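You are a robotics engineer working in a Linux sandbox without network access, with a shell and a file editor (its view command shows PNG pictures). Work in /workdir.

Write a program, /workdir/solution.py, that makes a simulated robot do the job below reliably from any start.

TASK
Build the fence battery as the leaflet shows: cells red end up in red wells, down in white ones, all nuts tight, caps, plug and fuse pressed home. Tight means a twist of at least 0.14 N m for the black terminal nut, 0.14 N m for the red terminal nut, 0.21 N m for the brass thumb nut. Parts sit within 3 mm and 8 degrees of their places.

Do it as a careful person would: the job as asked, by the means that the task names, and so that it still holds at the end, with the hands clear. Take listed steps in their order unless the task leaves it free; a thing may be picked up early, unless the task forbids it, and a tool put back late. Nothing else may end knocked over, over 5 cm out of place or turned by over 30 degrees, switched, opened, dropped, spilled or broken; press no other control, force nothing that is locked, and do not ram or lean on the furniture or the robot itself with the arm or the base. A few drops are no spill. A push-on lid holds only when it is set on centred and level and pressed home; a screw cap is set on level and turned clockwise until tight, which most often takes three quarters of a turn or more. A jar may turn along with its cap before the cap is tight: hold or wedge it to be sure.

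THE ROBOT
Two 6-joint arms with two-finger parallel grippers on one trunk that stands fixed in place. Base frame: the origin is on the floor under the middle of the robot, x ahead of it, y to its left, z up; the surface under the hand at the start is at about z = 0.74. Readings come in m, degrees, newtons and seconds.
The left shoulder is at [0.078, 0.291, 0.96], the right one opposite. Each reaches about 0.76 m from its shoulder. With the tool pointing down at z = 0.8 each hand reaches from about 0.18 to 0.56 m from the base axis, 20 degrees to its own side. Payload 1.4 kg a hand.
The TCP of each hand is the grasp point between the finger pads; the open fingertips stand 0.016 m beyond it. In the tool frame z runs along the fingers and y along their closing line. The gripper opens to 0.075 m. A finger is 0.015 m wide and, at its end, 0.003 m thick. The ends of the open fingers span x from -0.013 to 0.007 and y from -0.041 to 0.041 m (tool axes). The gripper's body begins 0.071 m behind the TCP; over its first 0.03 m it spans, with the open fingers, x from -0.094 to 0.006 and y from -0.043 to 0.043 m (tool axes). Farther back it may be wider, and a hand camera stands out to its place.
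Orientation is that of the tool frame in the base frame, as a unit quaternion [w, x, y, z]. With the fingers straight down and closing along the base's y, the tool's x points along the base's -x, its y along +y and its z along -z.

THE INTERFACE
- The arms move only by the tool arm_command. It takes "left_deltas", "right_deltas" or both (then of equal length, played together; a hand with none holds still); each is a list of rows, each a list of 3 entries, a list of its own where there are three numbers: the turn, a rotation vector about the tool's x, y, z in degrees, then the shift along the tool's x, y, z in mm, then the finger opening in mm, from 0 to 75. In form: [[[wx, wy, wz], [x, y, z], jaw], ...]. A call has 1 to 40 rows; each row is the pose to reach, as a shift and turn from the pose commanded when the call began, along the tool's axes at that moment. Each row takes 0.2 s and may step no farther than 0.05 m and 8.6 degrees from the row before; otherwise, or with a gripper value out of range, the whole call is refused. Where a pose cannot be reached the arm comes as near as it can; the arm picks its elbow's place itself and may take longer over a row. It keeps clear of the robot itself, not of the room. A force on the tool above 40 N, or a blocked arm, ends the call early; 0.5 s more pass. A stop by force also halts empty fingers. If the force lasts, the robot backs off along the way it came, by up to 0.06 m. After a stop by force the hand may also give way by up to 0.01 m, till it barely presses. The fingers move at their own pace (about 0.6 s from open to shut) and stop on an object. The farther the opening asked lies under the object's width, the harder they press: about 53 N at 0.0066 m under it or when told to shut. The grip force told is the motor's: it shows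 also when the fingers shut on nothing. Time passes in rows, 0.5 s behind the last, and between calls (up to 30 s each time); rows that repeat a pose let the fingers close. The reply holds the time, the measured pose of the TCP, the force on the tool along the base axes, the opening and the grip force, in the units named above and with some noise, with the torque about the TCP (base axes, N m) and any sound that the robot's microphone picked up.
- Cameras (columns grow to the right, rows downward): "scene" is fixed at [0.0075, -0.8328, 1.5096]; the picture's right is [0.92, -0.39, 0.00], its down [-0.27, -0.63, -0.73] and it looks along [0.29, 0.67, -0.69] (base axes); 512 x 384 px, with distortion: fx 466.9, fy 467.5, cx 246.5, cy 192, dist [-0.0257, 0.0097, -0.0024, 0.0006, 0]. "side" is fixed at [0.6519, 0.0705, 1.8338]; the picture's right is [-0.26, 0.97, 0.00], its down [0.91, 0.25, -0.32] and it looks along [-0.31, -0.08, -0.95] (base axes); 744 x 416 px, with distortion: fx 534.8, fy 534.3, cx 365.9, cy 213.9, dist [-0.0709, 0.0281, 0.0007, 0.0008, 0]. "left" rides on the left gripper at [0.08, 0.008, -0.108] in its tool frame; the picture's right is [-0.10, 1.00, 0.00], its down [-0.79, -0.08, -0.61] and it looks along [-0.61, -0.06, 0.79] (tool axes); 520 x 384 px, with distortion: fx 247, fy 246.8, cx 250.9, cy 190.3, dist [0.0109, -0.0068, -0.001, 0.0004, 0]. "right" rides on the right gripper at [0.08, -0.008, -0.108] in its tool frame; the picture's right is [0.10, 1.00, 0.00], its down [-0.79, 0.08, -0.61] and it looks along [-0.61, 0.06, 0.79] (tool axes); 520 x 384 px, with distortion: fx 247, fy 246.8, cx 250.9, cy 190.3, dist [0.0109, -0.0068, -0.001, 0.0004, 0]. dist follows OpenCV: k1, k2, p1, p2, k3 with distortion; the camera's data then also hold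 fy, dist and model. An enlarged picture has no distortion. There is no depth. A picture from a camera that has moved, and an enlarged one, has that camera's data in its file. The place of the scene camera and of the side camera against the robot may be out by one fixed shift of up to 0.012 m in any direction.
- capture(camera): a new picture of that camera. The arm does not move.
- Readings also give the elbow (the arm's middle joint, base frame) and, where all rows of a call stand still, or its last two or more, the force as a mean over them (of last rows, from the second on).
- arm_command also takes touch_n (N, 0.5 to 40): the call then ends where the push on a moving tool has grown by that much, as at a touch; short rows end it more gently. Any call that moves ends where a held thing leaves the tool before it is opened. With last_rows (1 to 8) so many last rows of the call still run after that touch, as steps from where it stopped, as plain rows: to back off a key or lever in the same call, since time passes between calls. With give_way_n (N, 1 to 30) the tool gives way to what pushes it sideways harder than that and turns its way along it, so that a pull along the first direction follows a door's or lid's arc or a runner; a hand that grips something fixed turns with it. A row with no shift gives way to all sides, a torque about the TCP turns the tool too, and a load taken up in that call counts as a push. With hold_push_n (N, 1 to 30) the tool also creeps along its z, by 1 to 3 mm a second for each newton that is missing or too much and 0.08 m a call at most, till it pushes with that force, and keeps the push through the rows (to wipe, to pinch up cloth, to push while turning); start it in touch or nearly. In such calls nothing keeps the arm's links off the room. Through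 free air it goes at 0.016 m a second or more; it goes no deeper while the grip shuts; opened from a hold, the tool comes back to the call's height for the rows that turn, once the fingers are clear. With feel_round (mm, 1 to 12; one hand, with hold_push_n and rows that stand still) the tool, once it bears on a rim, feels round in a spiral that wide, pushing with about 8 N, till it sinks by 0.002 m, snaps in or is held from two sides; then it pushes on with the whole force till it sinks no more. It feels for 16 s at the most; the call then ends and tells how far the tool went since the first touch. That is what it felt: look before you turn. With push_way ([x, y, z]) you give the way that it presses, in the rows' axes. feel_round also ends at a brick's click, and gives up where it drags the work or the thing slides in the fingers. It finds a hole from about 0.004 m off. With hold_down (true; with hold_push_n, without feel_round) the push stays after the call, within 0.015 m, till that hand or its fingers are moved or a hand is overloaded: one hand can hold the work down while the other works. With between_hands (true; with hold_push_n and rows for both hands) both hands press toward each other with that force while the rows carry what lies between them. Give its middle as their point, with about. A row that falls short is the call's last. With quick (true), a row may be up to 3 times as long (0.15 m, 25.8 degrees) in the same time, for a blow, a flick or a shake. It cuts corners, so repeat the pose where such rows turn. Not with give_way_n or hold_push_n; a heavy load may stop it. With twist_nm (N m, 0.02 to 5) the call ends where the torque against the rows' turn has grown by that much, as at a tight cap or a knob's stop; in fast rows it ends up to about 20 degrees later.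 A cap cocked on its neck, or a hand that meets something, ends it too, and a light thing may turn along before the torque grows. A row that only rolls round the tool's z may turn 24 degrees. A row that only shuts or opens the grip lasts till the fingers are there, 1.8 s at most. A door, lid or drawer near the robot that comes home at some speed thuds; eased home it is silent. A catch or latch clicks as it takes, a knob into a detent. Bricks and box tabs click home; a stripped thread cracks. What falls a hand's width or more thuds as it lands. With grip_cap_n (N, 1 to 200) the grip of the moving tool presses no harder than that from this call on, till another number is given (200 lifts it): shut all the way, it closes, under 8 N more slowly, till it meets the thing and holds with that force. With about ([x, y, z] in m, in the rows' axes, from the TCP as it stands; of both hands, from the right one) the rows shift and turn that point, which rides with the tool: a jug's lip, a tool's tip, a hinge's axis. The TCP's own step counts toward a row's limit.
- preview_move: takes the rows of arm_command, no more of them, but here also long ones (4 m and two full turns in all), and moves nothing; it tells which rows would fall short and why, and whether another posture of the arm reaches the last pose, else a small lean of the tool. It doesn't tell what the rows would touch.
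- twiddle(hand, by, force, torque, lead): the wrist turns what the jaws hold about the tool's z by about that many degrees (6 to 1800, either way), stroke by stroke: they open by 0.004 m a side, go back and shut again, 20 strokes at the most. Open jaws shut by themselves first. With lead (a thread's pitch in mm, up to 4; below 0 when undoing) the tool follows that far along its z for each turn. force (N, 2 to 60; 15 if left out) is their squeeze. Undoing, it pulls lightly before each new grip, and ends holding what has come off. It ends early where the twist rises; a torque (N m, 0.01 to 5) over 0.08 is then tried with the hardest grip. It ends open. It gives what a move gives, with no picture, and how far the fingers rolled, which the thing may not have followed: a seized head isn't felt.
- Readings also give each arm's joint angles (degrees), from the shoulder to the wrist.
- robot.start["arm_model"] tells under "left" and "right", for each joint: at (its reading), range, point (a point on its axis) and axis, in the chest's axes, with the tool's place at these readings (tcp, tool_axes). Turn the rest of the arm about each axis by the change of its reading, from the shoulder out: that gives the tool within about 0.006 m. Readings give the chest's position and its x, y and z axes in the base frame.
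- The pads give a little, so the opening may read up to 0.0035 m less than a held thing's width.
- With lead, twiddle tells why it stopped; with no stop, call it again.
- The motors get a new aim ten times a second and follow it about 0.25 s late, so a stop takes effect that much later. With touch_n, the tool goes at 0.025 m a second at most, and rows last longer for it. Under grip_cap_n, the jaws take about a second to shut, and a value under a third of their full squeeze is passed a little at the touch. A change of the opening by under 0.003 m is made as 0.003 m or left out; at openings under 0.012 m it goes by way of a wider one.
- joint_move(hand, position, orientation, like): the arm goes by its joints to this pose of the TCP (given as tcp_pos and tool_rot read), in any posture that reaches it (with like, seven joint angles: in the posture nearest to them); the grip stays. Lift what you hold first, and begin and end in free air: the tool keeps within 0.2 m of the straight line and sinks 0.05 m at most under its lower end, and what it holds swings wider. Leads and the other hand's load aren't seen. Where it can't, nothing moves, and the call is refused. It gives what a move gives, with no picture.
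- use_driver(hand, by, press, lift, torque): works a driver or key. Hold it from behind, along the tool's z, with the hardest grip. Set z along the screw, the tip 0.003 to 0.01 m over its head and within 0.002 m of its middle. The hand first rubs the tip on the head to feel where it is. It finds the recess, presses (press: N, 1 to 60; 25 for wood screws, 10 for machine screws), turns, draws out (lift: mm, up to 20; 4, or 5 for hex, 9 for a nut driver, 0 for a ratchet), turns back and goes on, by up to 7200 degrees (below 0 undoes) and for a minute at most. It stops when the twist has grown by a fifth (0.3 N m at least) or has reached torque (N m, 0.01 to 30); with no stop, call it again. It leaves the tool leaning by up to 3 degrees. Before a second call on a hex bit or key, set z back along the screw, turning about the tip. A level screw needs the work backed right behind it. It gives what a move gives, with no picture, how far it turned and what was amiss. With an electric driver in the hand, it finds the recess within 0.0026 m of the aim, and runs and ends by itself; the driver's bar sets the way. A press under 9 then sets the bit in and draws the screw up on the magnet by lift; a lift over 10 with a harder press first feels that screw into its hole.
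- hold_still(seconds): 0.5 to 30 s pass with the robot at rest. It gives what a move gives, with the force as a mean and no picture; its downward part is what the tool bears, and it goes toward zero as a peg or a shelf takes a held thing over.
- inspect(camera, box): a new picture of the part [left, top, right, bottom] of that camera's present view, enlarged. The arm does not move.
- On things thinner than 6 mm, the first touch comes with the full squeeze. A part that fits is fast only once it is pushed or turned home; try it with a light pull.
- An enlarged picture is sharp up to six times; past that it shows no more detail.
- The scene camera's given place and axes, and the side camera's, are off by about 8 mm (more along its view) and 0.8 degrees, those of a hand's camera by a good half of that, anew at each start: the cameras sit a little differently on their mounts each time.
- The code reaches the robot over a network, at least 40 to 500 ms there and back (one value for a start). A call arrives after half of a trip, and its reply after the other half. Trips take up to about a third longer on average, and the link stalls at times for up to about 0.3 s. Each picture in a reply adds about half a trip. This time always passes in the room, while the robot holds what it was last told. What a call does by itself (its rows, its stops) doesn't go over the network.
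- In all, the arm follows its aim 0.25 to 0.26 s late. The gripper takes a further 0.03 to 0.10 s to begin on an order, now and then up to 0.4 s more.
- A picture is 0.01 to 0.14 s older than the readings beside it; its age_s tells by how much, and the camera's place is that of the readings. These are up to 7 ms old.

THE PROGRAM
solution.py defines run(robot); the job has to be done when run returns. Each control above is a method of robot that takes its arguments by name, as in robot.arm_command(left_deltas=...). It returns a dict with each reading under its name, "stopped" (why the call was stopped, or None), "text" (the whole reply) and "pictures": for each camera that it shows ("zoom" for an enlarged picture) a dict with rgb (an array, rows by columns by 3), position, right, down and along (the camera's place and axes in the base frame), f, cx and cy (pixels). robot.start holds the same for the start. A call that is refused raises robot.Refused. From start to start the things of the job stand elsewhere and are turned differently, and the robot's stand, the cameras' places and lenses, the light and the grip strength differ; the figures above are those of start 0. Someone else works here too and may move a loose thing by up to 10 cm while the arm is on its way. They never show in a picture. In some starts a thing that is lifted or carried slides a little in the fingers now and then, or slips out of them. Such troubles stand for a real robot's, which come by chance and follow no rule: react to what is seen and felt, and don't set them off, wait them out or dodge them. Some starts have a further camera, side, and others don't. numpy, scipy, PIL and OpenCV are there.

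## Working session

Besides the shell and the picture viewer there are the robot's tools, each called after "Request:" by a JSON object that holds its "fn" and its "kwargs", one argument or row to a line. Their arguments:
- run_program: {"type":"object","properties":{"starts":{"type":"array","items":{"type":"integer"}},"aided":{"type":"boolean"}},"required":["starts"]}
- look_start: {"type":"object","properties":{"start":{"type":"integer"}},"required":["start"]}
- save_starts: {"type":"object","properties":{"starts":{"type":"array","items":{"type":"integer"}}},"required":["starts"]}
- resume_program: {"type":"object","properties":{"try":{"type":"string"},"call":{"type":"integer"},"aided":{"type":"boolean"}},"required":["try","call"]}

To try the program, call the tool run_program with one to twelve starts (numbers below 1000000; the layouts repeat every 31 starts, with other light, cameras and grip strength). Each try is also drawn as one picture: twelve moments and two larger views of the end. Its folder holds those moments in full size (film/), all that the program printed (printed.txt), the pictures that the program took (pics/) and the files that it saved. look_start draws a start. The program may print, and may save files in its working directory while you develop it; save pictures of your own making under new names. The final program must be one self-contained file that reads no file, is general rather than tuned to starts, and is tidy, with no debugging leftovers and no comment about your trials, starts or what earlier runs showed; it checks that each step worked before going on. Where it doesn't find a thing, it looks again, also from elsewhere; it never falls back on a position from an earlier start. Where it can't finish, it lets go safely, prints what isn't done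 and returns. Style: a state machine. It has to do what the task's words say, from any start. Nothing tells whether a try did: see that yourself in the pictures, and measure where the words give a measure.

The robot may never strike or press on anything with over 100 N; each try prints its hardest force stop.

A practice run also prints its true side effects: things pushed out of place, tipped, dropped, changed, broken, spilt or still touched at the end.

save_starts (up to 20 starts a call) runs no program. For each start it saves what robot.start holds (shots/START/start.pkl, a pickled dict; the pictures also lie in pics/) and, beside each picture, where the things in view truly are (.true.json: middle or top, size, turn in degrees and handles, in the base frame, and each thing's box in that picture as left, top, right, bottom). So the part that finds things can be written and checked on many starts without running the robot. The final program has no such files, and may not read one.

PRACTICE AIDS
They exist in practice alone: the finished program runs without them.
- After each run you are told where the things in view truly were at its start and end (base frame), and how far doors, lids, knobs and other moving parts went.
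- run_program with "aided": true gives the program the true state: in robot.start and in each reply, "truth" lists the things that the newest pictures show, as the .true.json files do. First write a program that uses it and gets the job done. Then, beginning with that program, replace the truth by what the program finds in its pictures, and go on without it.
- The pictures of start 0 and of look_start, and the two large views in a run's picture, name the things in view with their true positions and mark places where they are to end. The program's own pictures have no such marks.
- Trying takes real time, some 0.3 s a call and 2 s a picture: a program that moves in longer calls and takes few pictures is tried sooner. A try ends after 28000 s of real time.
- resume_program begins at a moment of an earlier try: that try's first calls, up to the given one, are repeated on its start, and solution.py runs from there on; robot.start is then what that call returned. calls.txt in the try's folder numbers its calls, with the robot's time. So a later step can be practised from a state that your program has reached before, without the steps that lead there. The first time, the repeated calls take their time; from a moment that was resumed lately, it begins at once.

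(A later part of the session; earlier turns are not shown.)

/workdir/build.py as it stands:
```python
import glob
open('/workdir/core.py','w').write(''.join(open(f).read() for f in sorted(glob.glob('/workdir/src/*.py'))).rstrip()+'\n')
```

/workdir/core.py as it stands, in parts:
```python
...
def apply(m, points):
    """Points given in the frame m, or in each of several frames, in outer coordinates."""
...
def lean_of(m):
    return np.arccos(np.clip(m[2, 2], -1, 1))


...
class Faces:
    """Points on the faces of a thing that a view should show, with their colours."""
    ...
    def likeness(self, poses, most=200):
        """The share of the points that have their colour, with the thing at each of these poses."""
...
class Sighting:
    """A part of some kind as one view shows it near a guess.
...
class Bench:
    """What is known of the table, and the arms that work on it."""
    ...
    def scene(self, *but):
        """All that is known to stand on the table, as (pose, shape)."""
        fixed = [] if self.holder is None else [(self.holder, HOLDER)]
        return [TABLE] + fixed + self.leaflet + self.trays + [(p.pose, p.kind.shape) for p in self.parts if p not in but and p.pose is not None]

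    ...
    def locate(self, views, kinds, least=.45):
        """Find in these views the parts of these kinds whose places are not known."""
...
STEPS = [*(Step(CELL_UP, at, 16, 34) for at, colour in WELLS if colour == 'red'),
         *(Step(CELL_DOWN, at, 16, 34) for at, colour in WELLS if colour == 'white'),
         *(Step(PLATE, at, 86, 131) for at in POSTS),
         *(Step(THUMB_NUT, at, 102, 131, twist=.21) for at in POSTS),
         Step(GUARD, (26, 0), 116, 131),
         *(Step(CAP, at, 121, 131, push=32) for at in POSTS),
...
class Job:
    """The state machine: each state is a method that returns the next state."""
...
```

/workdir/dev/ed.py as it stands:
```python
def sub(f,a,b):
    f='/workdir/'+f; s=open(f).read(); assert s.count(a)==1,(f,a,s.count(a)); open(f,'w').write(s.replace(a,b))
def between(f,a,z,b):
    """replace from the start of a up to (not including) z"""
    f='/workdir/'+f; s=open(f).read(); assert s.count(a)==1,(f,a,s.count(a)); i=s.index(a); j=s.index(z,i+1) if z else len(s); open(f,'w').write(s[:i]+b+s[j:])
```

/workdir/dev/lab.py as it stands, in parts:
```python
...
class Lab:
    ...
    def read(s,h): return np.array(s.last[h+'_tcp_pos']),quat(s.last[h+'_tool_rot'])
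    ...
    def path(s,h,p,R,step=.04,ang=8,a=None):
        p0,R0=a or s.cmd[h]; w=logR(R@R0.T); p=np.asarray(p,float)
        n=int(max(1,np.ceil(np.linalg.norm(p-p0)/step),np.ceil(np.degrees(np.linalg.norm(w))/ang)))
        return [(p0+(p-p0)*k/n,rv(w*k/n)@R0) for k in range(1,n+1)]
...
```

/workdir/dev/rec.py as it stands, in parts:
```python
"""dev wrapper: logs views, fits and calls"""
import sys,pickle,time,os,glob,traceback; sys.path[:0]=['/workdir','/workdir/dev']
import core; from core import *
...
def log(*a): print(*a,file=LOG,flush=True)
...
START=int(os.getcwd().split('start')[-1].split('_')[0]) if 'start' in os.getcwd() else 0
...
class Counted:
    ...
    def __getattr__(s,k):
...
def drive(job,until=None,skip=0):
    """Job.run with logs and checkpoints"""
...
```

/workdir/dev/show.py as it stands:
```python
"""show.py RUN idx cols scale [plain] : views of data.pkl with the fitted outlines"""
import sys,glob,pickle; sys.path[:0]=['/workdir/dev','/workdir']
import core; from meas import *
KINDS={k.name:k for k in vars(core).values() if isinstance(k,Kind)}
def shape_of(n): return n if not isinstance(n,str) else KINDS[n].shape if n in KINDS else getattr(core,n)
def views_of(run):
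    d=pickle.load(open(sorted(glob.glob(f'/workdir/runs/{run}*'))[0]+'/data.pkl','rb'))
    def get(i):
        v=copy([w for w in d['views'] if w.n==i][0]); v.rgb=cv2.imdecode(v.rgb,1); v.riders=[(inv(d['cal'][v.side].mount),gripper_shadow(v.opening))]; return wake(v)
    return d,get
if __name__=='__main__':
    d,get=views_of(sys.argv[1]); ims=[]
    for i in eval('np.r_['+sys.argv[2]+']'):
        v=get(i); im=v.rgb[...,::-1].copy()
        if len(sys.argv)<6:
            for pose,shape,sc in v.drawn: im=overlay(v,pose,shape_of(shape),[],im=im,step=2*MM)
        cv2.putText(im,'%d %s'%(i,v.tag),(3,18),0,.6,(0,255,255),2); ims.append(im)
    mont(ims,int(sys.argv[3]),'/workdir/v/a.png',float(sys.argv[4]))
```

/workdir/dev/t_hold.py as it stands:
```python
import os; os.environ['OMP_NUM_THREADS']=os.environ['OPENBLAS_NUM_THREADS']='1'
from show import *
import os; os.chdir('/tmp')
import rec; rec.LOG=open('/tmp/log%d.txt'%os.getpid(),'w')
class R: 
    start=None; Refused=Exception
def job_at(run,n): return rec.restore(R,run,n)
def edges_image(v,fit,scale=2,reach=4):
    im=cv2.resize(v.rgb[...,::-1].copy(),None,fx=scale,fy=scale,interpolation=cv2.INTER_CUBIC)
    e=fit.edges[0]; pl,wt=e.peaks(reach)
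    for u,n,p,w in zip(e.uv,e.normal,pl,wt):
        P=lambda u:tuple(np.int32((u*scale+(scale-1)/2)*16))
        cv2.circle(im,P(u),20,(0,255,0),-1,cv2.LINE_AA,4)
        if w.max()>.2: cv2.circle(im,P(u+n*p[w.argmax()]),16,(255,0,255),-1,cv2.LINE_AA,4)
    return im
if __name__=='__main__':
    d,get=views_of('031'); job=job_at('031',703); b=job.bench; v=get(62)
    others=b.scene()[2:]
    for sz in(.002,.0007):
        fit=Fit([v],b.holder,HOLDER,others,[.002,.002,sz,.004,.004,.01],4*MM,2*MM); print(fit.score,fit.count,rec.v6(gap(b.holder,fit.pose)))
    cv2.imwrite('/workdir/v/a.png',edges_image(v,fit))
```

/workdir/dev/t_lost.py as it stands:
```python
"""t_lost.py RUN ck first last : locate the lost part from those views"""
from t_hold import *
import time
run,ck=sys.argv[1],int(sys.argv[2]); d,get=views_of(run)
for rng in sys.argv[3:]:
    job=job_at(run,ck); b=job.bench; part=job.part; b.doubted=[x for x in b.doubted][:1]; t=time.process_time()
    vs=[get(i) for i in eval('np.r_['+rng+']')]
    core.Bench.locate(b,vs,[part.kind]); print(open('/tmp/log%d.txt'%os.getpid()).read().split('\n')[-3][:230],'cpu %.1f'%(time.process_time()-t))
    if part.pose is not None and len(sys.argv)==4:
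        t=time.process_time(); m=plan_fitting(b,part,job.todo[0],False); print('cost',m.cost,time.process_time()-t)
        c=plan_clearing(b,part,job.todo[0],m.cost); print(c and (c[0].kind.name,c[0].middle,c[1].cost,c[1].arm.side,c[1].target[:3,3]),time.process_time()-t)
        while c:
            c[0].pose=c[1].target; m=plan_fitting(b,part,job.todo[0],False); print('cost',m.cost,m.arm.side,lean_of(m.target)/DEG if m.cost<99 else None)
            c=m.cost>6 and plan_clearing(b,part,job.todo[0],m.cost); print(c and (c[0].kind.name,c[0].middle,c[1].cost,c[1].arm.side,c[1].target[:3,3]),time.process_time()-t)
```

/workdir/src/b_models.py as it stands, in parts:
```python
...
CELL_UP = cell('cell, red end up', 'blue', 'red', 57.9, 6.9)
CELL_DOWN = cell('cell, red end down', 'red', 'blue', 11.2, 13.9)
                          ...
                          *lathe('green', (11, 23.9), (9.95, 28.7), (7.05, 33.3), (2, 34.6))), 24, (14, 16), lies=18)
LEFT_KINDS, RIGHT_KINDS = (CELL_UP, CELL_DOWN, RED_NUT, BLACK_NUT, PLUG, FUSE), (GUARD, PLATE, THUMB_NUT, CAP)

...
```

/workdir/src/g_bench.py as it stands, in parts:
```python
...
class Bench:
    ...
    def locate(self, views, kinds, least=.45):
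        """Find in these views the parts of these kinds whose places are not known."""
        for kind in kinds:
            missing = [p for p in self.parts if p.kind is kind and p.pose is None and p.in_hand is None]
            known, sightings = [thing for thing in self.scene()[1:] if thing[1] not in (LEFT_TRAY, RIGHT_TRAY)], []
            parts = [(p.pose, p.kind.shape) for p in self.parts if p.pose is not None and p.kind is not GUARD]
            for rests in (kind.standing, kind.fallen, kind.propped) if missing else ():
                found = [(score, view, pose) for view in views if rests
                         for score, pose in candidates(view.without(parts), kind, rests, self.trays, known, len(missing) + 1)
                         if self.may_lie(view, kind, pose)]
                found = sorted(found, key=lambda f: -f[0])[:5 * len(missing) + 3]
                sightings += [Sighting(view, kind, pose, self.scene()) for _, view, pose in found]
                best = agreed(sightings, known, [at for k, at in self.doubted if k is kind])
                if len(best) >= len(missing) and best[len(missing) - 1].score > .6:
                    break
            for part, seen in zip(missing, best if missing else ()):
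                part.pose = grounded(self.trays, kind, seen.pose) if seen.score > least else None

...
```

```bash
cd /workdir && cat > dev/x.py <<'E'
from t_hold import *
run='038_start20'; d,get=views_of(run); L=open(f'/workdir/runs/{run}/log.txt').read().split('\n')
ck=int([l for l in L if l.startswith('== choose') or l.startswith('== approach')][1].split('call')[1].split()[0])
job=job_at(run,ck); b=job.bench; old=[p.pose for p in b.parts]
for p in b.parts:
    if p.kind in LEFT_KINDS: p.pose=None
f=core.Sighting.__init__; S=[]
def g(s,view,kind,guess,*a,**k):
    f(s,view,kind,guess,*a,**k); fa=Faces(view,s.pose,kind.shape,b.scene())
    print(view.n,'guess lean %.0f'%(lean_of(guess)/DEG),(apply(inv(b.holder),s.pose[:3,3])*1000).round(),'lean %.0f score %.2f fit %.2f shown %.2f like %.2f'%(lean_of(s.pose)/DEG,s.score,s.fit,fa.shown,fa.likeness(s.pose[None])[0])); S.append((view,s))
core.Sighting.__init__=g
vs=[get(v.n) for v in d['views'] if v.side=='left' and v.tag=='survey' and v.n<50]
core.Bench.locate(b,vs,[CELL_UP],.6)
print([(apply(inv(b.holder),o[:3,3])*1000).round() for o in old[:4]])
E
python3 dev/x.py
```

```text
39 guess lean 0 [138. 185.   9.] lean 0 score 0.44 fit 0.70 shown 0.99 like 0.62
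40 guess lean 0 [148. 246.   7.] lean 1 score 0.44 fit 0.73 shown 0.98 like 0.60
40 guess lean 0 [155. 308.   9.] lean 0 score 0.39 fit 0.66 shown 1.00 like 0.62
40 guess lean 0 [137. 185.   8.] lean 0 score 0.47 fit 0.72 shown 0.98 like 0.69
40 guess lean 0 [165. 370.   9.] lean 1 score 0.45 fit 0.73 shown 0.98 like 0.67
39 guess lean 0 [147. 247.   9.] lean 0 score 0.33 fit 0.64 shown 0.85 like 0.57
41 guess lean 0 [165. 370.   9.] lean 0 score 0.48 fit 0.68 shown 0.99 like 0.69
41 guess lean 0 [156. 308.   8.] lean 0 score 0.52 fit 0.71 shown 0.74 like 0.74
41 guess lean 90 [119. 376.  24.] lean 84 score 0.14 fit 0.34 shown 1.00 like 0.40
44 guess lean 90 [ 97. 181.  26.] lean 93 score 0.16 fit 0.30 shown 0.97 like 0.52
40 guess lean 90 [109. 313.  26.] lean 94 score 0.12 fit 0.33 shown 1.00 like 0.37
43 guess lean 90 [107. 148.  23.] lean 87 score 0.11 fit 0.44 shown 0.98 like 0.25
39 guess lean 90 [ 84. 191.  24.] lean 91 score 0.07 fit 0.24 shown 1.00 like 0.30
40 guess lean 90 [124. 363.  24.] lean 86 score 0.07 fit 0.27 shown 0.98 like 0.27
40 guess lean 90 [127. 172.  25.] lean 89 score 0.11 fit 0.24 shown 1.00 like 0.45
39 guess lean 90 [102. 250.  25.] lean 89 score 0.10 fit 0.26 shown 0.95 like 0.41
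41 guess lean 90 [112. 301.  26.] lean 91 score 0.08 fit 0.20 shown 0.66 like 0.41
42 guess lean 90 [132. 295.  27.] lean 91 score 0.09 fit 0.45 shown 0.99 like 0.21
40 guess lean 90 [ 95. 234.  26.] lean 92 score 0.08 fit 0.24 shown 1.00 like 0.36
39 guess lean 15 [148. 180.   8.] lean 9 score 0.50 fit 0.69 shown 0.96 like 0.73
40 guess lean 35 [174. 167.  14.] lean 36 score 0.19 fit 0.28 shown 1.00 like 0.66
40 guess lean 15 [169. 307.   9.] lean 11 score 0.50 fit 0.69 shown 0.94 like 0.73
40 guess lean 15 [177. 373.   8.] lean 10 score 0.46 fit 0.67 shown 0.96 like 0.69
40 guess lean 15 [157. 241.   6.] lean 9 score 0.50 fit 0.72 shown 0.93 like 0.70
41 guess lean 15 [177. 370.  10.] lean 10 score 0.48 fit 0.68 shown 0.96 like 0.70
44 guess lean 104 [ 92. 190.  47.] lean 112 score 0.22 fit 0.41 shown 1.00 like 0.50
41 guess lean 15 [170. 306.   4.] lean 9 score 0.42 fit 0.56 shown 0.74 like 0.74
40 guess lean 15 [143. 194.  11.] lean 10 score 0.24 fit 0.35 shown 0.98 like 0.69
41 guess lean 90 [113. 377.  38.] lean 92 score 0.14 fit 0.32 shown 1.00 like 0.44
39 guess lean 15 [159. 246.   8.] lean 10 score 0.42 fit 0.70 shown 0.79 like 0.60
44 guess lean 15 [149. 180.  12.] lean 12 score 0.54 fit 0.71 shown 0.75 like 0.77
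39 guess lean 76 [ 80. 192.  23.] lean 75 score 0.06 fit 0.22 shown 1.00 like 0.23
43 guess lean 104 [103. 244.  42.] lean 107 score 0.06 fit 0.31 shown 1.00 like 0.21
42 guess lean 104 [141. 372.  41.] lean 101 score 0.08 fit 0.37 shown 1.00 like 0.21
43 guess lean 104 [ 60. 209.  40.] lean 99 score 0.16 fit 0.45 shown 1.00 like 0.34
42 guess lean 104 [127. 302.  38.] lean 98 score 0.07 fit 0.32 shown 1.00 like 0.23
43 guess lean 104 [139. 372.  39.] lean 104 score 0.09 fit 0.39 shown 1.00 like 0.24
44 guess lean 55 [ 85. 190.  22.] lean 50 score 0.10 fit 0.18 shown 1.00 like 0.53
39 guess lean 76 [ 97. 258.  25.] lean 78 score 0.09 fit 0.28 shown 0.84 like 0.32
43 guess lean 35 [ 91. 318.  17.] lean 0 score 0.08 fit 0.33 shown 1.00 like 0.18
41 guess lean 104 [111. 304.  42.] lean 105 score 0.10 fit 0.22 shown 0.55 like 0.43
43 guess lean 104 [134. 314.  40.] lean 102 score 0.06 fit 0.27 shown 1.00 like 0.22
[array([156., 308.,   8.]), array([135., 186.,   9.]), array([165., 370.,   9.]), array([147., 246.,   7.])]
```

```bash
cd /workdir && cat > /tmp/e.py <<'E'
import sys; sys.path[:0]=['/workdir/dev']
from ed import *
sub('src/b_models.py','LEFT_KINDS, RIGHT_KINDS = (CELL_UP, CELL_DOWN,','LEFT_KINDS, RIGHT_KINDS = (CELL_DOWN, CELL_UP,')
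sub('src/g_bench.py','''            for rests in (kind.standing, kind.fallen, kind.propped) if missing else ():''','''            dropped = any(p.last_seen is not None for p in missing)
            for rests in (kind.standing, kind.fallen, kind.propped * dropped) if missing else ():''')
sub('src/g_bench.py','''                sightings += [Sighting(view, kind, pose, self.scene()) for _, view, pose in found]
''','''                for _, view, pose in found:
                    sightings.append(Sighting(view, kind, pose, self.scene()))
                    sightings[-1].score *= 1 - .15 * min(1, 4 * abs(np.sin(2 * lean_of(pose))))
''')
E
python3 /tmp/e.py && python3 build.py && (python3 dev/t_find.py 038_start20 038_start1 038_start4 038_start8 038_start13 > /tmp/o1 & python3 dev/t_find.py 038_start15 038_start16 038_start21 038_start23 038_start2 > /tmp/o2; wait; cat /tmp/o1 /tmp/o2 | cut -c1-420); python3 dev/t_lost.py 038_start2 131 54:61 | head -1
```

```text
038_start20 ['1.06 1.04 0.34 0.27 0.15 0.00', '1.11 1.09 0.11 0.06 0.03 0.00', '0.89 0.86 0.18 0.00 0.00 0.00', '0.71 0.67 0.65 0.63', '0.64 0.63 0.62 0.51 0.17 0.17', '0.94 0.18 0.11 0.09', '0.92 0.67 0.16', '0.71', '1.00 0.28 0.25 0.12', '0.57 0.39 0.38 0.15']
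038_start20 110 cpu 19 ['cell, red end down[ 0.1 -0.1  4.5] at [ 78. -97.   9.] lean 2']
038_start1 ['0.95 0.24 0.12 0.08 0.08 0.07', '1.06 0.89 0.24 0.16 0.11 0.08', '1.05 1.05 0.09 0.00', '1.05 1.03 0.40 0.27 0.23 0.13', '1.01 0.99 0.96 0.90 0.23', '1.02 0.94 0.85 0.80', '1.05 0.12 0.10', '0.91 0.28 0.16 0.15 0.10', '0.88 0.02', '1.08 0.18 0.17 0.12 0.09 0.05']
038_start1 109 cpu 22 []
038_start4 ['1.12 0.51 0.27 0.10 0.06 0.04', '1.10 1.05 0.18 0.14 0.12 0.10', '0.96 0.95 0.20 0.16 0.10 0.08', '1.11 1.10 0.40 0.23 0.11', '1.02 1.00 0.98 0.95', '1.01 0.90 0.89 0.86', '1.05 0.19 0.13', '1.07 0.28 0.11 0.07 0.00', '0.78 0.06 0.02 0.02', '1.01 0.25 0.24 0.17 0.06']
038_start4 108 cpu 19 []
038_start8 ['1.12 0.07 0.07 0.06 0.04 0.00', '1.11 1.08 0.25 0.20 0.16 0.08', '1.11 1.05 0.20 0.06 0.06 0.05', '1.14 1.11 0.26 0.22 0.20 0.11', '0.96 0.94 0.88 0.83 0.25', '0.99 0.84 0.79 0.74', '1.16 0.08 0.08 0.05', '1.14 0.26 0.25 0.16 0.13', '0.78 0.04 0.03 0.02 0.02 0.02', '0.99 0.20 0.09 0.03']
038_start8 110 cpu 18 []
038_start13 ['0.92 0.36 0.11 0.09 0.09 0.06', '1.05 1.04 0.20 0.16 0.09 0.07', '1.11 1.06 0.35 0.16 0.16 0.07', '0.94 0.90 0.07 0.04 0.04 0.02', '0.93 0.88 0.84 0.67', '0.93 0.87 0.72 0.71', '0.81 0.11 0.11', '0.73 0.24 0.15', '0.96', '1.11 0.41 0.21 0.17 0.15 0.10']
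038_start13 109 cpu 23 ['black terminal nut[ -52.6 -126.    -5. ] at [-31.  91.   9.] lean 0']
038_start15 ['1.05 0.14 0.04 0.04 0.00', '1.11 1.00 0.13 0.12 0.07 0.05', '1.06 1.01 0.13 0.00 0.00 0.00', '1.06 1.03 0.30 0.25 0.23 0.01', '1.00 0.99 0.98 0.78', '0.90 0.86 0.83 0.83', '0.98 0.13 0.06', '0.98 0.26 0.10 0.09', '0.85 0.04 0.01', '1.08 0.34 0.24 0.21']
038_start15 107 cpu 18 []
038_start16 ['0.84 0.21 0.14 0.14 0.10 0.06', '1.06 1.02 0.25 0.17 0.16 0.15', '1.10 1.04 0.26 0.25 0.06 0.00', '1.11 0.92 0.34 0.27 0.17 0.10', '1.04 1.00 0.99 0.84', '0.98 0.97 0.96 0.89', '1.16 0.15 0.09 0.06', '1.17 0.32 0.14 0.00 0.00', '0.70 0.14 0.11 0.07 0.02 0.02', '1.04 0.18 0.16 0.13 0.06 0.06']
038_start16 110 cpu 23 ['plug[-0.1 -0.   4.5] at [-181. -155.   12.] lean 91']
038_start21 ['0.96 0.19 0.09 0.08 0.07 0.04', '1.09 1.05 0.26 0.22', '1.10 1.10 0.14 0.08 0.02 0.00', '0.86 0.70 0.35 0.19 0.13 0.12', '0.93 0.92 0.90 0.69', '0.82 0.80 0.70 0.68', '0.95 0.10 0.06', '1.03 0.20 0.19 0.00', '0.80 0.11 0.11 0.11 0.06 0.05', '1.06 0.43 0.25 0.20 0.19']
038_start21 111 cpu 24 []
038_start23 ['1.10 0.40 0.27 0.14 0.11 0.09', '1.07 1.00 0.31 0.26 0.06 0.03', '1.13 1.11 0.29 0.20 0.13 0.11', '0.38 0.12 0.01 0.00 0.00 0.00', '1.00 0.94 0.91 0.80 0.25', '0.99 0.85 0.79 0.66', '1.12 0.17 0.15 0.07 0.04', '1.11 0.20 0.19 0.17 0.00', '0.71 0.03 0.02', '1.00 0.16 0.15 0.14 0.09 0.07']
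038_start23 110 cpu 27 ['cell, red end down[-0.7 -3.8  1.9] at [57. 91.  9.] lean 0', 'link plate MISSING']
038_start2 ['1.09 1.03 0.23 0.13', '0.94 0.87 0.55 0.13 0.07 0.06', '1.05 0.87 0.29 0.27 0.08 0.00', '0.25 0.13 0.08 0.04 0.00 0.00 None', '1.03 1.01 0.99 0.93 0.33 0.16', '0.99 0.97 0.79 0.68', '1.11 0.15 0.11 0.10 0.04', '1.15 0.17 0.16 0.12 0.10', '0.97 0.02 0.02', '1.00 0.19 0.11 0.04']
038_start2 111 cpu 30 ['guard MISSING']
  locate cell, red end up scores 0.89 0.22 (array([101., 394.,   7.]), 0) (array([ 82., 195.,  34.]), 98) (array([ 99., 334.,   8.]), 0) (array([ 99., 270.,   7.]), 0) cpu 1.5
```

```bash
cd /workdir && cat >> dev/rec.py <<'E'
class Dropper(Counted):
    """lets the held part fall at a random row of its first travel"""
    job=None; p=1.; late=.25
    def arm_command(s,**kw):
        go=Counted.__getattr__(s,'arm_command'); c=s.job and s.job.carry
        if not hasattr(s,'rng'): s.rng=np.random.default_rng(START); s.seen=set()
        names=[f.name for f in traceback.extract_stack()]
        if not(c and c.arm.load and 'travel' in names and 'bring' in names and id(c.part) not in s.seen): return go(**kw)
        s.seen.add(id(c.part)); key=c.arm.side+'_deltas'; rows=kw[key]
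        if s.rng.random()>s.p: return go(**kw)
        k=min(len(rows),int(s.rng.integers(1,len(rows)+1) if s.rng.random()<s.late else s.rng.integers(1,8)))
        tail=(rows[k:]+[rows[-1]]*3)[:2]
        r=go(**{key:rows[:k]+[[a,b,min(75,c.move.width+10)] for a,b,_ in tail]+[[*tail[-1][:2],min(75,c.move.width+10)]]*2+[[*tail[-1][:2],0]]*4})
        log('DROP',c.kind.name,'row',k,'of',len(rows),'at',np.round(r[c.arm.side+'_tcp_pos'],3),'open',r[c.arm.side+'_opening'])
        return dict(r,stopped='dropped by the test')
def stress(robot,steps=None,p=1.,late=.25,skip=4):
    r=Dropper(robot); r.p,r.late=p,late; job=r.job=Job(r)
    if steps is not None: job.todo=[STEPS[i] for i in steps]
    drive(job,skip=skip)
E
cat > solution.py <<'E'
import sys; sys.path[:0]=['/workdir/dev']
from rec import *
def run(robot):
    stress(robot,range(8),p=.65,late=.2)
E
cp -r src bak/039
```

```text
(no output)
```

Request:
{"fn": "run_program", "kwargs": {
  "starts": [6,7,10,11]
}}

```text
start 6: the program ran to its end; ended at 203 s after 126 calls; force stops 0; side effects: pack cell is still touched; picture: runs/039_start6/film.png
truly, at the start (base frame, m): cell holder middle [0.366, -0.087, 0.806], turned -87.0 degrees; lithium cell middle [0.497, 0.11, 0.784], turned -94.0 degrees; lithium cell middle [0.432, 0.114, 0.784], turned 86.0 degrees; lithium cell middle [0.501, 0.172, 0.784], turned -94.0 degrees; lithium cell middle [0.436, 0.176, 0.784], turned 86.0 degrees; lithium cell middle [0.505, 0.234, 0.784], turned -94.0 degrees; lithium cell middle [0.441, 0.238, 0.784], turned 86.0 degrees; lithium cell middle [0.51, 0.295, 0.784], turned -94.0 degrees; lithium cell middle [0.445, 0.3, 0.784], turned 86.0 degrees; copper link plate middle [0.393,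 -0.32, 0.757], turned -90.0 degrees; copper link plate middle [0.393, -0.44, 0.757], turned -90.0 degrees; clear terminal guard middle [0.488, -0.38, 0.769], turned -90.0 degrees; black terminal nut middle [0.36, 0.305, 0.759], turned -94.0 degrees; red terminal nut middle [0.356, 0.243, 0.759], turned -94.0 degrees; brass thumb nut middle [0.284, -0.269, 0.756], turned -114.0 degrees; white stud cap middle [0.279, -0.501, 0.758], turned -160.0 degrees
truly, at the end (base frame, m): cell holder middle [0.366, -0.087, 0.806], turned -87.0 degrees; lithium cell middle [0.498, 0.111, 0.813], turned -94.0 degrees; lithium cell middle [0.432, 0.114, 0.784], turned 86.0 degrees; lithium cell middle [0.501, 0.172, 0.784], turned -94.0 degrees; lithium cell middle [0.436, 0.176, 0.784], turned 86.0 degrees; lithium cell middle [0.505, 0.234, 0.784], turned -94.0 degrees; lithium cell middle [0.441, 0.238, 0.784], turned 86.0 degrees; lithium cell middle [0.51, 0.295, 0.784], turned -94.0 degrees; lithium cell middle [0.445, 0.3, 0.784], turned 86.0 degrees; copper link plate middle [0.393, -0.32, 0.757], turned -90.0 degrees; copper link plate middle [0.393, -0.44, 0.757], turned -90.0 degrees; clear terminal guard middle [0.488, -0.38, 0.769], turned -90.0 degrees; black terminal nut middle [0.36, 0.305, 0.759], turned -94.0 degrees; red terminal nut middle [0.356, 0.243, 0.759], turned -94.0 degrees; brass thumb nut middle [0.284, -0.269, 0.756], turned -114.0 degrees; white stud cap middle [0.279, -0.501, 0.758], turned -160.0 degrees
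CRASH , line 152, in arm_command
    if not(c and c.arm.load and 'travel' in names and 'bring' in names and id(c.part) not in s.seen): return go(**kw)
                                                                           ^^^^^^^^^^^^^^^^^^^^^^^^
TypeError: argument of type 'function' is not iterable

start 7: the program ran to its end; ended at 209 s after 124 calls; force stops 0; side effects: pack cell is still touched; picture: runs/039_start7/film.png
truly, at the start (base frame, m): cell holder middle [0.48, -0.177, 0.806], turned -88.0 degrees; lithium cell middle [0.595, 0.025, 0.784], turned -89.0 degrees; lithium cell middle [0.53, 0.024, 0.784], turned 91.0 degrees; lithium cell middle [0.594, 0.087, 0.784], turned -89.0 degrees; lithium cell middle [0.529, 0.086, 0.784], turned 91.0 degrees; lithium cell middle [0.594, 0.149, 0.784], turned -89.0 degrees; lithium cell middle [0.529, 0.148, 0.784], turned 91.0 degrees; lithium cell middle [0.593, 0.211, 0.784], turned -89.0 degrees; lithium cell middle [0.528, 0.21, 0.784], turned 91.0 degrees; copper link plate middle [0.493, -0.42, 0.757], turned -90.0 degrees; copper link plate middle [0.493, -0.54, 0.757], turned -90.0 degrees; clear terminal guard middle [0.588, -0.48, 0.769], turned -90.0 degrees; black terminal nut middle [0.402, 0.239, 0.759], turned 5.0 degrees; red terminal nut middle [0.444, 0.148, 0.759], turned -89.0 degrees; brass thumb nut middle [0.413, -0.384, 0.756], turned -90.0 degrees; white stud cap middle [0.374, -0.527, 0.758], turned -44.0 degrees
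truly, at the end (base frame, m): cell holder middle [0.48, -0.177, 0.806], turned -88.0 degrees; lithium cell middle [0.596, 0.028, 0.821], turned -90.0 degrees; lithium cell middle [0.53, 0.024, 0.784], turned 91.0 degrees; lithium cell middle [0.594, 0.087, 0.784], turned -89.0 degrees; lithium cell middle [0.529, 0.086, 0.784], turned 91.0 degrees; lithium cell middle [0.594, 0.149, 0.784], turned -89.0 degrees; lithium cell middle [0.529, 0.148, 0.784], turned 91.0 degrees; lithium cell middle [0.593, 0.211, 0.784], turned -89.0 degrees; lithium cell middle [0.528, 0.21, 0.784], turned 91.0 degrees; copper link plate middle [0.493, -0.42, 0.757], turned -90.0 degrees; copper link plate middle [0.493, -0.54, 0.757], turned -90.0 degrees; clear terminal guard middle [0.588, -0.48, 0.769], turned -90.0 degrees; black terminal nut middle [0.402, 0.239, 0.759], turned 5.0 degrees; red terminal nut middle [0.444, 0.148, 0.759], turned -89.0 degrees; brass thumb nut middle [0.413, -0.384, 0.756], turned -90.0 degrees; white stud cap middle [0.374, -0.527, 0.758], turned -44.0 degrees
CRASH , line 152, in arm_command
    if not(c and c.arm.load and 'travel' in names and 'bring' in names and id(c.part) not in s.seen): return go(**kw)
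                                                                           ^^^^^^^^^^^^^^^^^^^^^^^^
TypeError: argument of type 'function' is not iterable

start 10: the program ran to its end; ended at 202 s after 123 calls; force stops 0; side effects: pack cell is still touched; picture: runs/039_start10/film.png
truly, at the start (base frame, m): cell holder middle [0.382, -0.221, 0.806], turned -87.0 degrees; lithium cell middle [0.551, -0.027, 0.784], turned -90.0 degrees; lithium cell middle [0.486, -0.027, 0.784], turned 90.0 degrees; lithium cell middle [0.551, 0.035, 0.784], turned -90.0 degrees; lithium cell middle [0.486, 0.035, 0.784], turned 90.0 degrees; lithium cell middle [0.55, 0.097, 0.784], turned -90.0 degrees; lithium cell middle [0.485, 0.097, 0.784], turned 90.0 degrees; lithium cell middle [0.55, 0.159, 0.784], turned -90.0 degrees; lithium cell middle [0.485, 0.159, 0.784], turned 90.0 degrees; copper link plate middle [0.442, -0.475, 0.757], turned -92.0 degrees; copper link plate middle [0.439, -0.595, 0.757], turned -92.0 degrees; clear terminal guard middle [0.536, -0.537, 0.769], turned -92.0 degrees; black terminal nut middle [0.31, 0.177, 0.759], turned -135.0 degrees; red terminal nut middle [0.4, 0.097, 0.759], turned -90.0 degrees; brass thumb nut middle [0.363, -0.436, 0.756], turned -92.0 degrees; white stud cap middle [0.342, -0.535, 0.758], turned -12.0 degrees
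truly, at the end (base frame, m): cell holder middle [0.382, -0.221, 0.806], turned -87.0 degrees; lithium cell middle [0.552, -0.026, 0.814], turned -90.0 degrees; lithium cell middle [0.486, -0.027, 0.784], turned 90.0 degrees; lithium cell middle [0.551, 0.035, 0.784], turned -90.0 degrees; lithium cell middle [0.486, 0.035, 0.784], turned 90.0 degrees; lithium cell middle [0.55, 0.097, 0.784], turned -90.0 degrees; lithium cell middle [0.485, 0.097, 0.784], turned 90.0 degrees; lithium cell middle [0.55, 0.159, 0.784], turned -90.0 degrees; lithium cell middle [0.485, 0.159, 0.784], turned 90.0 degrees; copper link plate middle [0.442, -0.475, 0.757], turned -92.0 degrees; copper link plate middle [0.439, -0.595, 0.757], turned -92.0 degrees; clear terminal guard middle [0.536, -0.537, 0.769], turned -92.0 degrees; black terminal nut middle [0.31, 0.177, 0.759], turned -135.0 degrees; red terminal nut middle [0.4, 0.097, 0.759], turned -90.0 degrees; brass thumb nut middle [0.363, -0.436, 0.756], turned -92.0 degrees; white stud cap middle [0.342, -0.535, 0.758], turned -12.0 degrees
CRASH , line 152, in arm_command
    if not(c and c.arm.load and 'travel' in names and 'bring' in names and id(c.part) not in s.seen): return go(**kw)
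                                                                           ^^^^^^^^^^^^^^^^^^^^^^^^
TypeError: argument of type 'function' is not iterable

start 11: the program ran to its end; ended at 191 s after 125 calls; force stops 0; side effects: pack cell is still touched; picture: runs/039_start11/film.png
truly, at the start (base frame, m): cell holder middle [0.395, -0.173, 0.806], turned -87.0 degrees; lithium cell middle [0.543, 0.024, 0.784], turned -90.0 degrees; lithium cell middle [0.478, 0.024, 0.784], turned 90.0 degrees; lithium cell middle [0.543, 0.086, 0.784], turned -90.0 degrees; lithium cell middle [0.478, 0.086, 0.784], turned 90.0 degrees; lithium cell middle [0.543, 0.148, 0.784], turned -90.0 degrees; lithium cell middle [0.478, 0.148, 0.784], turned 90.0 degrees; lithium cell middle [0.543, 0.21, 0.784], turned -90.0 degrees; lithium cell middle [0.478, 0.21, 0.784], turned 90.0 degrees; copper link plate middle [0.434, -0.422, 0.757], turned -86.0 degrees; copper link plate middle [0.443, -0.542, 0.757], turned -86.0 degrees; clear terminal guard middle [0.533, -0.476, 0.769], turned -86.0 degrees; black terminal nut middle [0.311, 0.265, 0.756], turned -42.0 degrees; red terminal nut middle [0.393, 0.148, 0.759], turned -90.0 degrees; brass thumb nut middle [0.352, -0.392, 0.756], turned -86.0 degrees; white stud cap middle [0.359, -0.619, 0.758], turned -88.0 degrees
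truly, at the end (base frame, m): cell holder middle [0.395, -0.173, 0.806], turned -87.0 degrees; lithium cell middle [0.54, 0.021, 0.8], turned -90.0 degrees; lithium cell middle [0.478, 0.024, 0.784], turned 90.0 degrees; lithium cell middle [0.543, 0.086, 0.784], turned -90.0 degrees; lithium cell middle [0.478, 0.086, 0.784], turned 90.0 degrees; lithium cell middle [0.543, 0.148, 0.784], turned -90.0 degrees; lithium cell middle [0.478, 0.148, 0.784], turned 90.0 degrees; lithium cell middle [0.543, 0.21, 0.784], turned -90.0 degrees; lithium cell middle [0.478, 0.21, 0.784], turned 90.0 degrees; copper link plate middle [0.434, -0.422, 0.757], turned -86.0 degrees; copper link plate middle [0.443, -0.542, 0.757], turned -86.0 degrees; clear terminal guard middle [0.533, -0.476, 0.769], turned -86.0 degrees; black terminal nut middle [0.311, 0.265, 0.756], turned -42.0 degrees; red terminal nut middle [0.393, 0.148, 0.759], turned -90.0 degrees; white stud cap middle [0.359, -0.619, 0.758], turned -88.0 degrees; brass thumb nut middle [0.324, -0.569, 0.756], turned -94.0 degrees
CRASH , line 152, in arm_command
    if not(c and c.arm.load and 'travel' in names and 'bring' in names and id(c.part) not in s.seen): return go(**kw)
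                                                                           ^^^^^^^^^^^^^^^^^^^^^^^^
TypeError: argument of type 'function' is not iterable
```

```bash
cd /workdir && sed -i "s/if not hasattr(s,'rng'): s.rng/if 'rng' not in vars(s): s.rng/" dev/rec.py && grep -n "'rng'" dev/rec.py
```

```text
150:        if 'rng' not in vars(s): s.rng=np.random.default_rng(START); s.seen=set()
```

Request:
{"fn": "run_program", "kwargs": {
  "starts": [6,7,10,11]
}}

```text
start 6: the program ran to its end; ended at 2626 s after 1648 calls; force stops 0; side effects: pack cell on the floor; picture: runs/040_start6/film.png
truly, at the start (base frame, m): cell holder middle [0.366, -0.087, 0.806], turned -87.0 degrees; lithium cell middle [0.497, 0.11, 0.784], turned -94.0 degrees; lithium cell middle [0.432, 0.114, 0.784], turned 86.0 degrees; lithium cell middle [0.501, 0.172, 0.784], turned -94.0 degrees; lithium cell middle [0.436, 0.176, 0.784], turned 86.0 degrees; lithium cell middle [0.505, 0.234, 0.784], turned -94.0 degrees; lithium cell middle [0.441, 0.238, 0.784], turned 86.0 degrees; lithium cell middle [0.51, 0.295, 0.784], turned -94.0 degrees; lithium cell middle [0.445, 0.3, 0.784], turned 86.0 degrees; copper link plate middle [0.393, -0.32, 0.757], turned -90.0 degrees; copper link plate middle [0.393, -0.44, 0.757], turned -90.0 degrees; clear terminal guard middle [0.488, -0.38, 0.769], turned -90.0 degrees; black terminal nut middle [0.36, 0.305, 0.759], turned -94.0 degrees; red terminal nut middle [0.356, 0.243, 0.759], turned -94.0 degrees; brass thumb nut middle [0.284, -0.269, 0.756], turned -114.0 degrees; white stud cap middle [0.279, -0.501, 0.758], turned -160.0 degrees
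truly, at the end (base frame, m): cell holder middle [0.366, -0.087, 0.806], turned -87.0 degrees; lithium cell middle [0.364, -0.011, 0.791], turned 169.0 degrees; lithium cell middle [0.369, -0.114, 0.791], turned -45.0 degrees; lithium cell middle [0.477, 0.196, 0.773], turned -143.0 degrees; lithium cell middle [0.342, 0.147, 0.765], turned 97.0 degrees; lithium cell middle [1.281, 0.341, 0.016], turned -131.0 degrees; lithium cell middle [0.415, -0.057, 0.791], turned 51.0 degrees; lithium cell middle [0.51, 0.295, 0.784], turned -94.0 degrees; lithium cell middle [0.42, -0.161, 0.791], turned 4.0 degrees; copper link plate middle [0.393, -0.32, 0.757], turned -90.0 degrees; copper link plate middle [0.393, -0.44, 0.757], turned -90.0 degrees; clear terminal guard middle [0.488, -0.38, 0.769], turned -90.0 degrees; black terminal nut middle [0.36, 0.305, 0.759], turned -94.0 degrees; red terminal nut middle [0.356, 0.243, 0.759], turned -94.0 degrees; brass thumb nut middle [0.284, -0.269, 0.756], turned -114.0 degrees; white stud cap middle [0.279, -0.501, 0.758], turned -160.0 degrees
Trouble: the left arm was stopped on its way
Trouble: the left arm was stopped on its way
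Trouble: the cell, red end up is not where it was seen
Trouble: the fingers did not get round the cell, red end up
Not done: cell, red end up; cell, red end up; cell, red end up; cell, red end up; cell, red end down; cell, red end down; cell, red end down; cell, red end down
Trouble: the cell, red end up is not where it was seen
Trouble: the cell, red end up is not where it was seen
Trouble: the left arm was stopped on its way
Trouble: the cell, red end up is not where it was seen
Not done: cell, red end up; cell, red end up; cell, red end up; cell, red end down; cell, red end down; cell, red end down; cell, red end down
Trouble: the left arm was stopped on its way
Trouble: the left arm was stopped on its way
Trouble: no arm can take the cell, red end up where it lies
Trouble: no arm can take the cell, red end up where it lies
Trouble: the left arm was stopped on its way
Trouble: the cell, red end down is not where it was seen
Trouble: no arm can take the cell, red end down where it lies
Trouble: the right arm was stopped on its way
Trouble: the right arm was stopped on its way
Not done: cell, red end down; cell, red end down
Trouble: the cell, red end down is not where it was seen
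Trouble: the right arm was stopped on its way
Trouble: no arm can take the cell, red end down where it lies
Trouble: no arm can take the cell, red end down where it lies
Not done: cell, red end down

start 7: the program ran to its end; ended at 1641 s after 842 calls; force stops 0; side effects: none; picture: runs/040_start7/film.png
truly, at the start (base frame, m): cell holder middle [0.48, -0.177, 0.806], turned -88.0 degrees; lithium cell middle [0.595, 0.025, 0.784], turned -89.0 degrees; lithium cell middle [0.53, 0.024, 0.784], turned 91.0 degrees; lithium cell middle [0.594, 0.087, 0.784], turned -89.0 degrees; lithium cell middle [0.529, 0.086, 0.784], turned 91.0 degrees; lithium cell middle [0.594, 0.149, 0.784], turned -89.0 degrees; lithium cell middle [0.529, 0.148, 0.784], turned 91.0 degrees; lithium cell middle [0.593, 0.211, 0.784], turned -89.0 degrees; lithium cell middle [0.528, 0.21, 0.784], turned 91.0 degrees; copper link plate middle [0.493, -0.42, 0.757], turned -90.0 degrees; copper link plate middle [0.493, -0.54, 0.757], turned -90.0 degrees; clear terminal guard middle [0.588, -0.48, 0.769], turned -90.0 degrees; black terminal nut middle [0.402, 0.239, 0.759], turned 5.0 degrees; red terminal nut middle [0.444, 0.148, 0.759], turned -89.0 degrees; brass thumb nut middle [0.413, -0.384, 0.756], turned -90.0 degrees; white stud cap middle [0.374, -0.527, 0.758], turned -44.0 degrees
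truly, at the end (base frame, m): cell holder middle [0.48, -0.177, 0.806], turned -88.0 degrees; lithium cell middle [0.527, -0.1, 0.791], turned -65.0 degrees; lithium cell middle [0.529, -0.148, 0.791], turned -168.0 degrees; lithium cell middle [0.342, 0.01, 0.765], turned -130.0 degrees; lithium cell middle [0.532, -0.252, 0.791], turned -3.0 degrees; lithium cell middle [0.479, -0.101, 0.791], turned -99.0 degrees; lithium cell middle [0.467, 0.086, 0.765], turned -179.0 degrees; lithium cell middle [0.631, 0.192, 0.766], turned -70.0 degrees; lithium cell middle [0.484, -0.253, 0.791], turned 82.0 degrees; copper link plate middle [0.493, -0.42, 0.757], turned -90.0 degrees; copper link plate middle [0.493, -0.54, 0.757], turned -90.0 degrees; clear terminal guard middle [0.588, -0.48, 0.769], turned -90.0 degrees; black terminal nut middle [0.402, 0.239, 0.759], turned 5.0 degrees; red terminal nut middle [0.444, 0.148, 0.759], turned -89.0 degrees; brass thumb nut middle [0.413, -0.384, 0.756], turned -90.0 degrees; white stud cap middle [0.374, -0.527, 0.758], turned -44.0 degrees
Trouble: the right arm was stopped on its way
Trouble: the cell, red end up left the fingers
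Trouble: the right arm was stopped on its way
Trouble: no arm can take the cell, red end up where it lies
Trouble: no arm can take the cell, red end up where it lies
Trouble: no arm can take the cell, red end up where it lies
Not done: cell, red end up; cell, red end up; cell, red end up; cell, red end down; cell, red end down; cell, red end down; cell, red end down
Trouble: the left arm was stopped on its way
Trouble: no arm can take the cell, red end up where it lies
Trouble: no arm can take the cell, red end up where it lies
Trouble: no arm can take the cell, red end up where it lies
Not done: cell, red end up; cell, red end down; cell, red end down; cell, red end down; cell, red end down
Trouble: the right arm was stopped on its way
Trouble: the cell, red end down is not where it was seen
Trouble: the right arm was stopped on its way
Trouble: the right arm was stopped on its way
Trouble: no arm can take the cell, red end down where it lies
Trouble: no arm can take the cell, red end down where it lies
Trouble: the cell, red end down is not where it was seen
Not done: cell, red end down; cell, red end down

start 10: the program ran to its end; ended at 1949 s after 1258 calls; force stops 0; side effects: none; picture: runs/040_start10/film.png
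truly, at the start (base frame, m): cell holder middle [0.382, -0.221, 0.806], turned -87.0 degrees; lithium cell middle [0.551, -0.027, 0.784], turned -90.0 degrees; lithium cell middle [0.486, -0.027, 0.784], turned 90.0 degrees; lithium cell middle [0.551, 0.035, 0.784], turned -90.0 degrees; lithium cell middle [0.486, 0.035, 0.784], turned 90.0 degrees; lithium cell middle [0.55, 0.097, 0.784], turned -90.0 degrees; lithium cell middle [0.485, 0.097, 0.784], turned 90.0 degrees; lithium cell middle [0.55, 0.159, 0.784], turned -90.0 degrees; lithium cell middle [0.485, 0.159, 0.784], turned 90.0 degrees; copper link plate middle [0.442, -0.475, 0.757], turned -92.0 degrees; copper link plate middle [0.439, -0.595, 0.757], turned -92.0 degrees; clear terminal guard middle [0.536, -0.537, 0.769], turned -92.0 degrees; black terminal nut middle [0.31, 0.177, 0.759], turned -135.0 degrees; red terminal nut middle [0.4, 0.097, 0.759], turned -90.0 degrees; brass thumb nut middle [0.363, -0.436, 0.756], turned -92.0 degrees; white stud cap middle [0.342, -0.535, 0.758], turned -12.0 degrees
truly, at the end (base frame, m): cell holder middle [0.382, -0.221, 0.806], turned -87.0 degrees; lithium cell middle [0.428, -0.143, 0.791], turned -74.0 degrees; lithium cell middle [0.43, -0.191, 0.791], turned 7.0 degrees; lithium cell middle [0.598, -0.038, 0.767], turned -93.0 degrees; lithium cell middle [0.435, -0.294, 0.791], turned 57.0 degrees; lithium cell middle [0.522, 0.119, 0.773], turned -139.0 degrees; lithium cell middle [0.444, 0.059, 0.765], turned 126.0 degrees; lithium cell middle [0.385, -0.248, 0.791], turned -154.0 degrees; lithium cell middle [0.387, -0.297, 0.791], turned 86.0 degrees; copper link plate middle [0.442, -0.475, 0.757], turned -92.0 degrees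; copper link plate middle [0.439, -0.595, 0.757], turned -92.0 degrees; clear terminal guard middle [0.536, -0.537, 0.769], turned -92.0 degrees; black terminal nut middle [0.31, 0.177, 0.759], turned -135.0 degrees; red terminal nut middle [0.401, 0.097, 0.759], turned -90.0 degrees; brass thumb nut middle [0.363, -0.436, 0.756], turned -92.0 degrees; white stud cap middle [0.342, -0.535, 0.758], turned -12.0 degrees
Trouble: the right arm was stopped on its way
Trouble: no arm can take the cell, red end up where it lies
Trouble: no arm can take the cell, red end up where it lies
Trouble: no arm can take the cell, red end up where it lies
Not done: cell, red end up; cell, red end up; cell, red end up; cell, red end down; cell, red end down; cell, red end down; cell, red end down
Trouble: the left arm was stopped on its way
Trouble: no arm can take the cell, red end up where it lies
Trouble: a cell, red end up was not found
Trouble: a cell, red end up was not found
Not done: cell, red end up; cell, red end up; cell, red end down; cell, red end down; cell, red end down; cell, red end down
Trouble: the right arm was stopped on its way
Trouble: the right arm was stopped on its way
Trouble: no arm can take the cell, red end down where it lies
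Trouble: the cell, red end down is not where it was seen
Trouble: the cell, red end down is not where it was seen
Not done: cell, red end down; cell, red end down

start 11: the program ran to its end; ended at 2397 s after 1344 calls; force stops 0; side effects: none; picture: runs/040_start11/film.png
truly, at the start (base frame, m): cell holder middle [0.395, -0.173, 0.806], turned -87.0 degrees; lithium cell middle [0.543, 0.024, 0.784], turned -90.0 degrees; lithium cell middle [0.478, 0.024, 0.784], turned 90.0 degrees; lithium cell middle [0.543, 0.086, 0.784], turned -90.0 degrees; lithium cell middle [0.478, 0.086, 0.784], turned 90.0 degrees; lithium cell middle [0.543, 0.148, 0.784], turned -90.0 degrees; lithium cell middle [0.478, 0.148, 0.784], turned 90.0 degrees; lithium cell middle [0.543, 0.21, 0.784], turned -90.0 degrees; lithium cell middle [0.478, 0.21, 0.784], turned 90.0 degrees; copper link plate middle [0.434, -0.422, 0.757], turned -86.0 degrees; copper link plate middle [0.443, -0.542, 0.757], turned -86.0 degrees; clear terminal guard middle [0.533, -0.476, 0.769], turned -86.0 degrees; black terminal nut middle [0.311, 0.265, 0.756], turned -42.0 degrees; red terminal nut middle [0.393, 0.148, 0.759], turned -90.0 degrees; brass thumb nut middle [0.352, -0.392, 0.756], turned -86.0 degrees; white stud cap middle [0.359, -0.619, 0.758], turned -88.0 degrees
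truly, at the end (base frame, m): cell holder middle [0.395, -0.173, 0.806], turned -87.0 degrees; lithium cell middle [0.441, -0.094, 0.791], turned 151.0 degrees; lithium cell middle [0.443, -0.143, 0.791], turned 9.0 degrees; lithium cell middle [0.635, -0.208, 0.756], turned 6.0 degrees; lithium cell middle [0.449, -0.246, 0.791], turned -169.0 degrees; lithium cell middle [0.392, -0.097, 0.791], turned -105.0 degrees; lithium cell middle [0.395, -0.145, 0.791], turned 84.0 degrees; lithium cell middle [0.374, -0.249, 0.79], turned 3.0 degrees; lithium cell middle [0.343, 0.05, 0.784], turned 82.0 degrees; copper link plate middle [0.434, -0.421, 0.757], turned -87.0 degrees; copper link plate middle [0.443, -0.542, 0.757], turned -86.0 degrees; clear terminal guard middle [0.533, -0.476, 0.769], turned -86.0 degrees; black terminal nut middle [0.311, 0.266, 0.755], turned -41.0 degrees; red terminal nut middle [0.394, 0.149, 0.759], turned -90.0 degrees; brass thumb nut middle [0.352, -0.392, 0.756], turned -86.0 degrees; white stud cap middle [0.359, -0.619, 0.758], turned -88.0 degrees
Trouble: the right arm was stopped on its way
Trouble: the right arm was stopped on its way
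Trouble: the right arm was stopped on its way
Trouble: no arm can take the cell, red end up where it lies
Trouble: no arm can take the cell, red end up where it lies
Trouble: no arm can take the cell, red end up where it lies
Not done: cell, red end up; cell, red end up; cell, red end up; cell, red end down; cell, red end down; cell, red end down; cell, red end down
Trouble: the left arm was stopped on its way
Trouble: no arm can take the cell, red end up where it lies
Trouble: no arm can take the cell, red end up where it lies
Trouble: the left arm was stopped on its way
Not done: cell, red end up; cell, red end down; cell, red end down; cell, red end down; cell, red end down
Trouble: the right arm was stopped on its way
Trouble: the right arm was stopped on its way
Trouble: the cell, red end down is not where it was seen
Trouble: the right arm was stopped on its way
Trouble: the cell, red end down did not go into its place
Trouble: the cell, red end down did not go into its place
Trouble: the cell, red end down did not go into its place
Trouble: the cell, red end down left the fingers
Not done: cell, red end down
```

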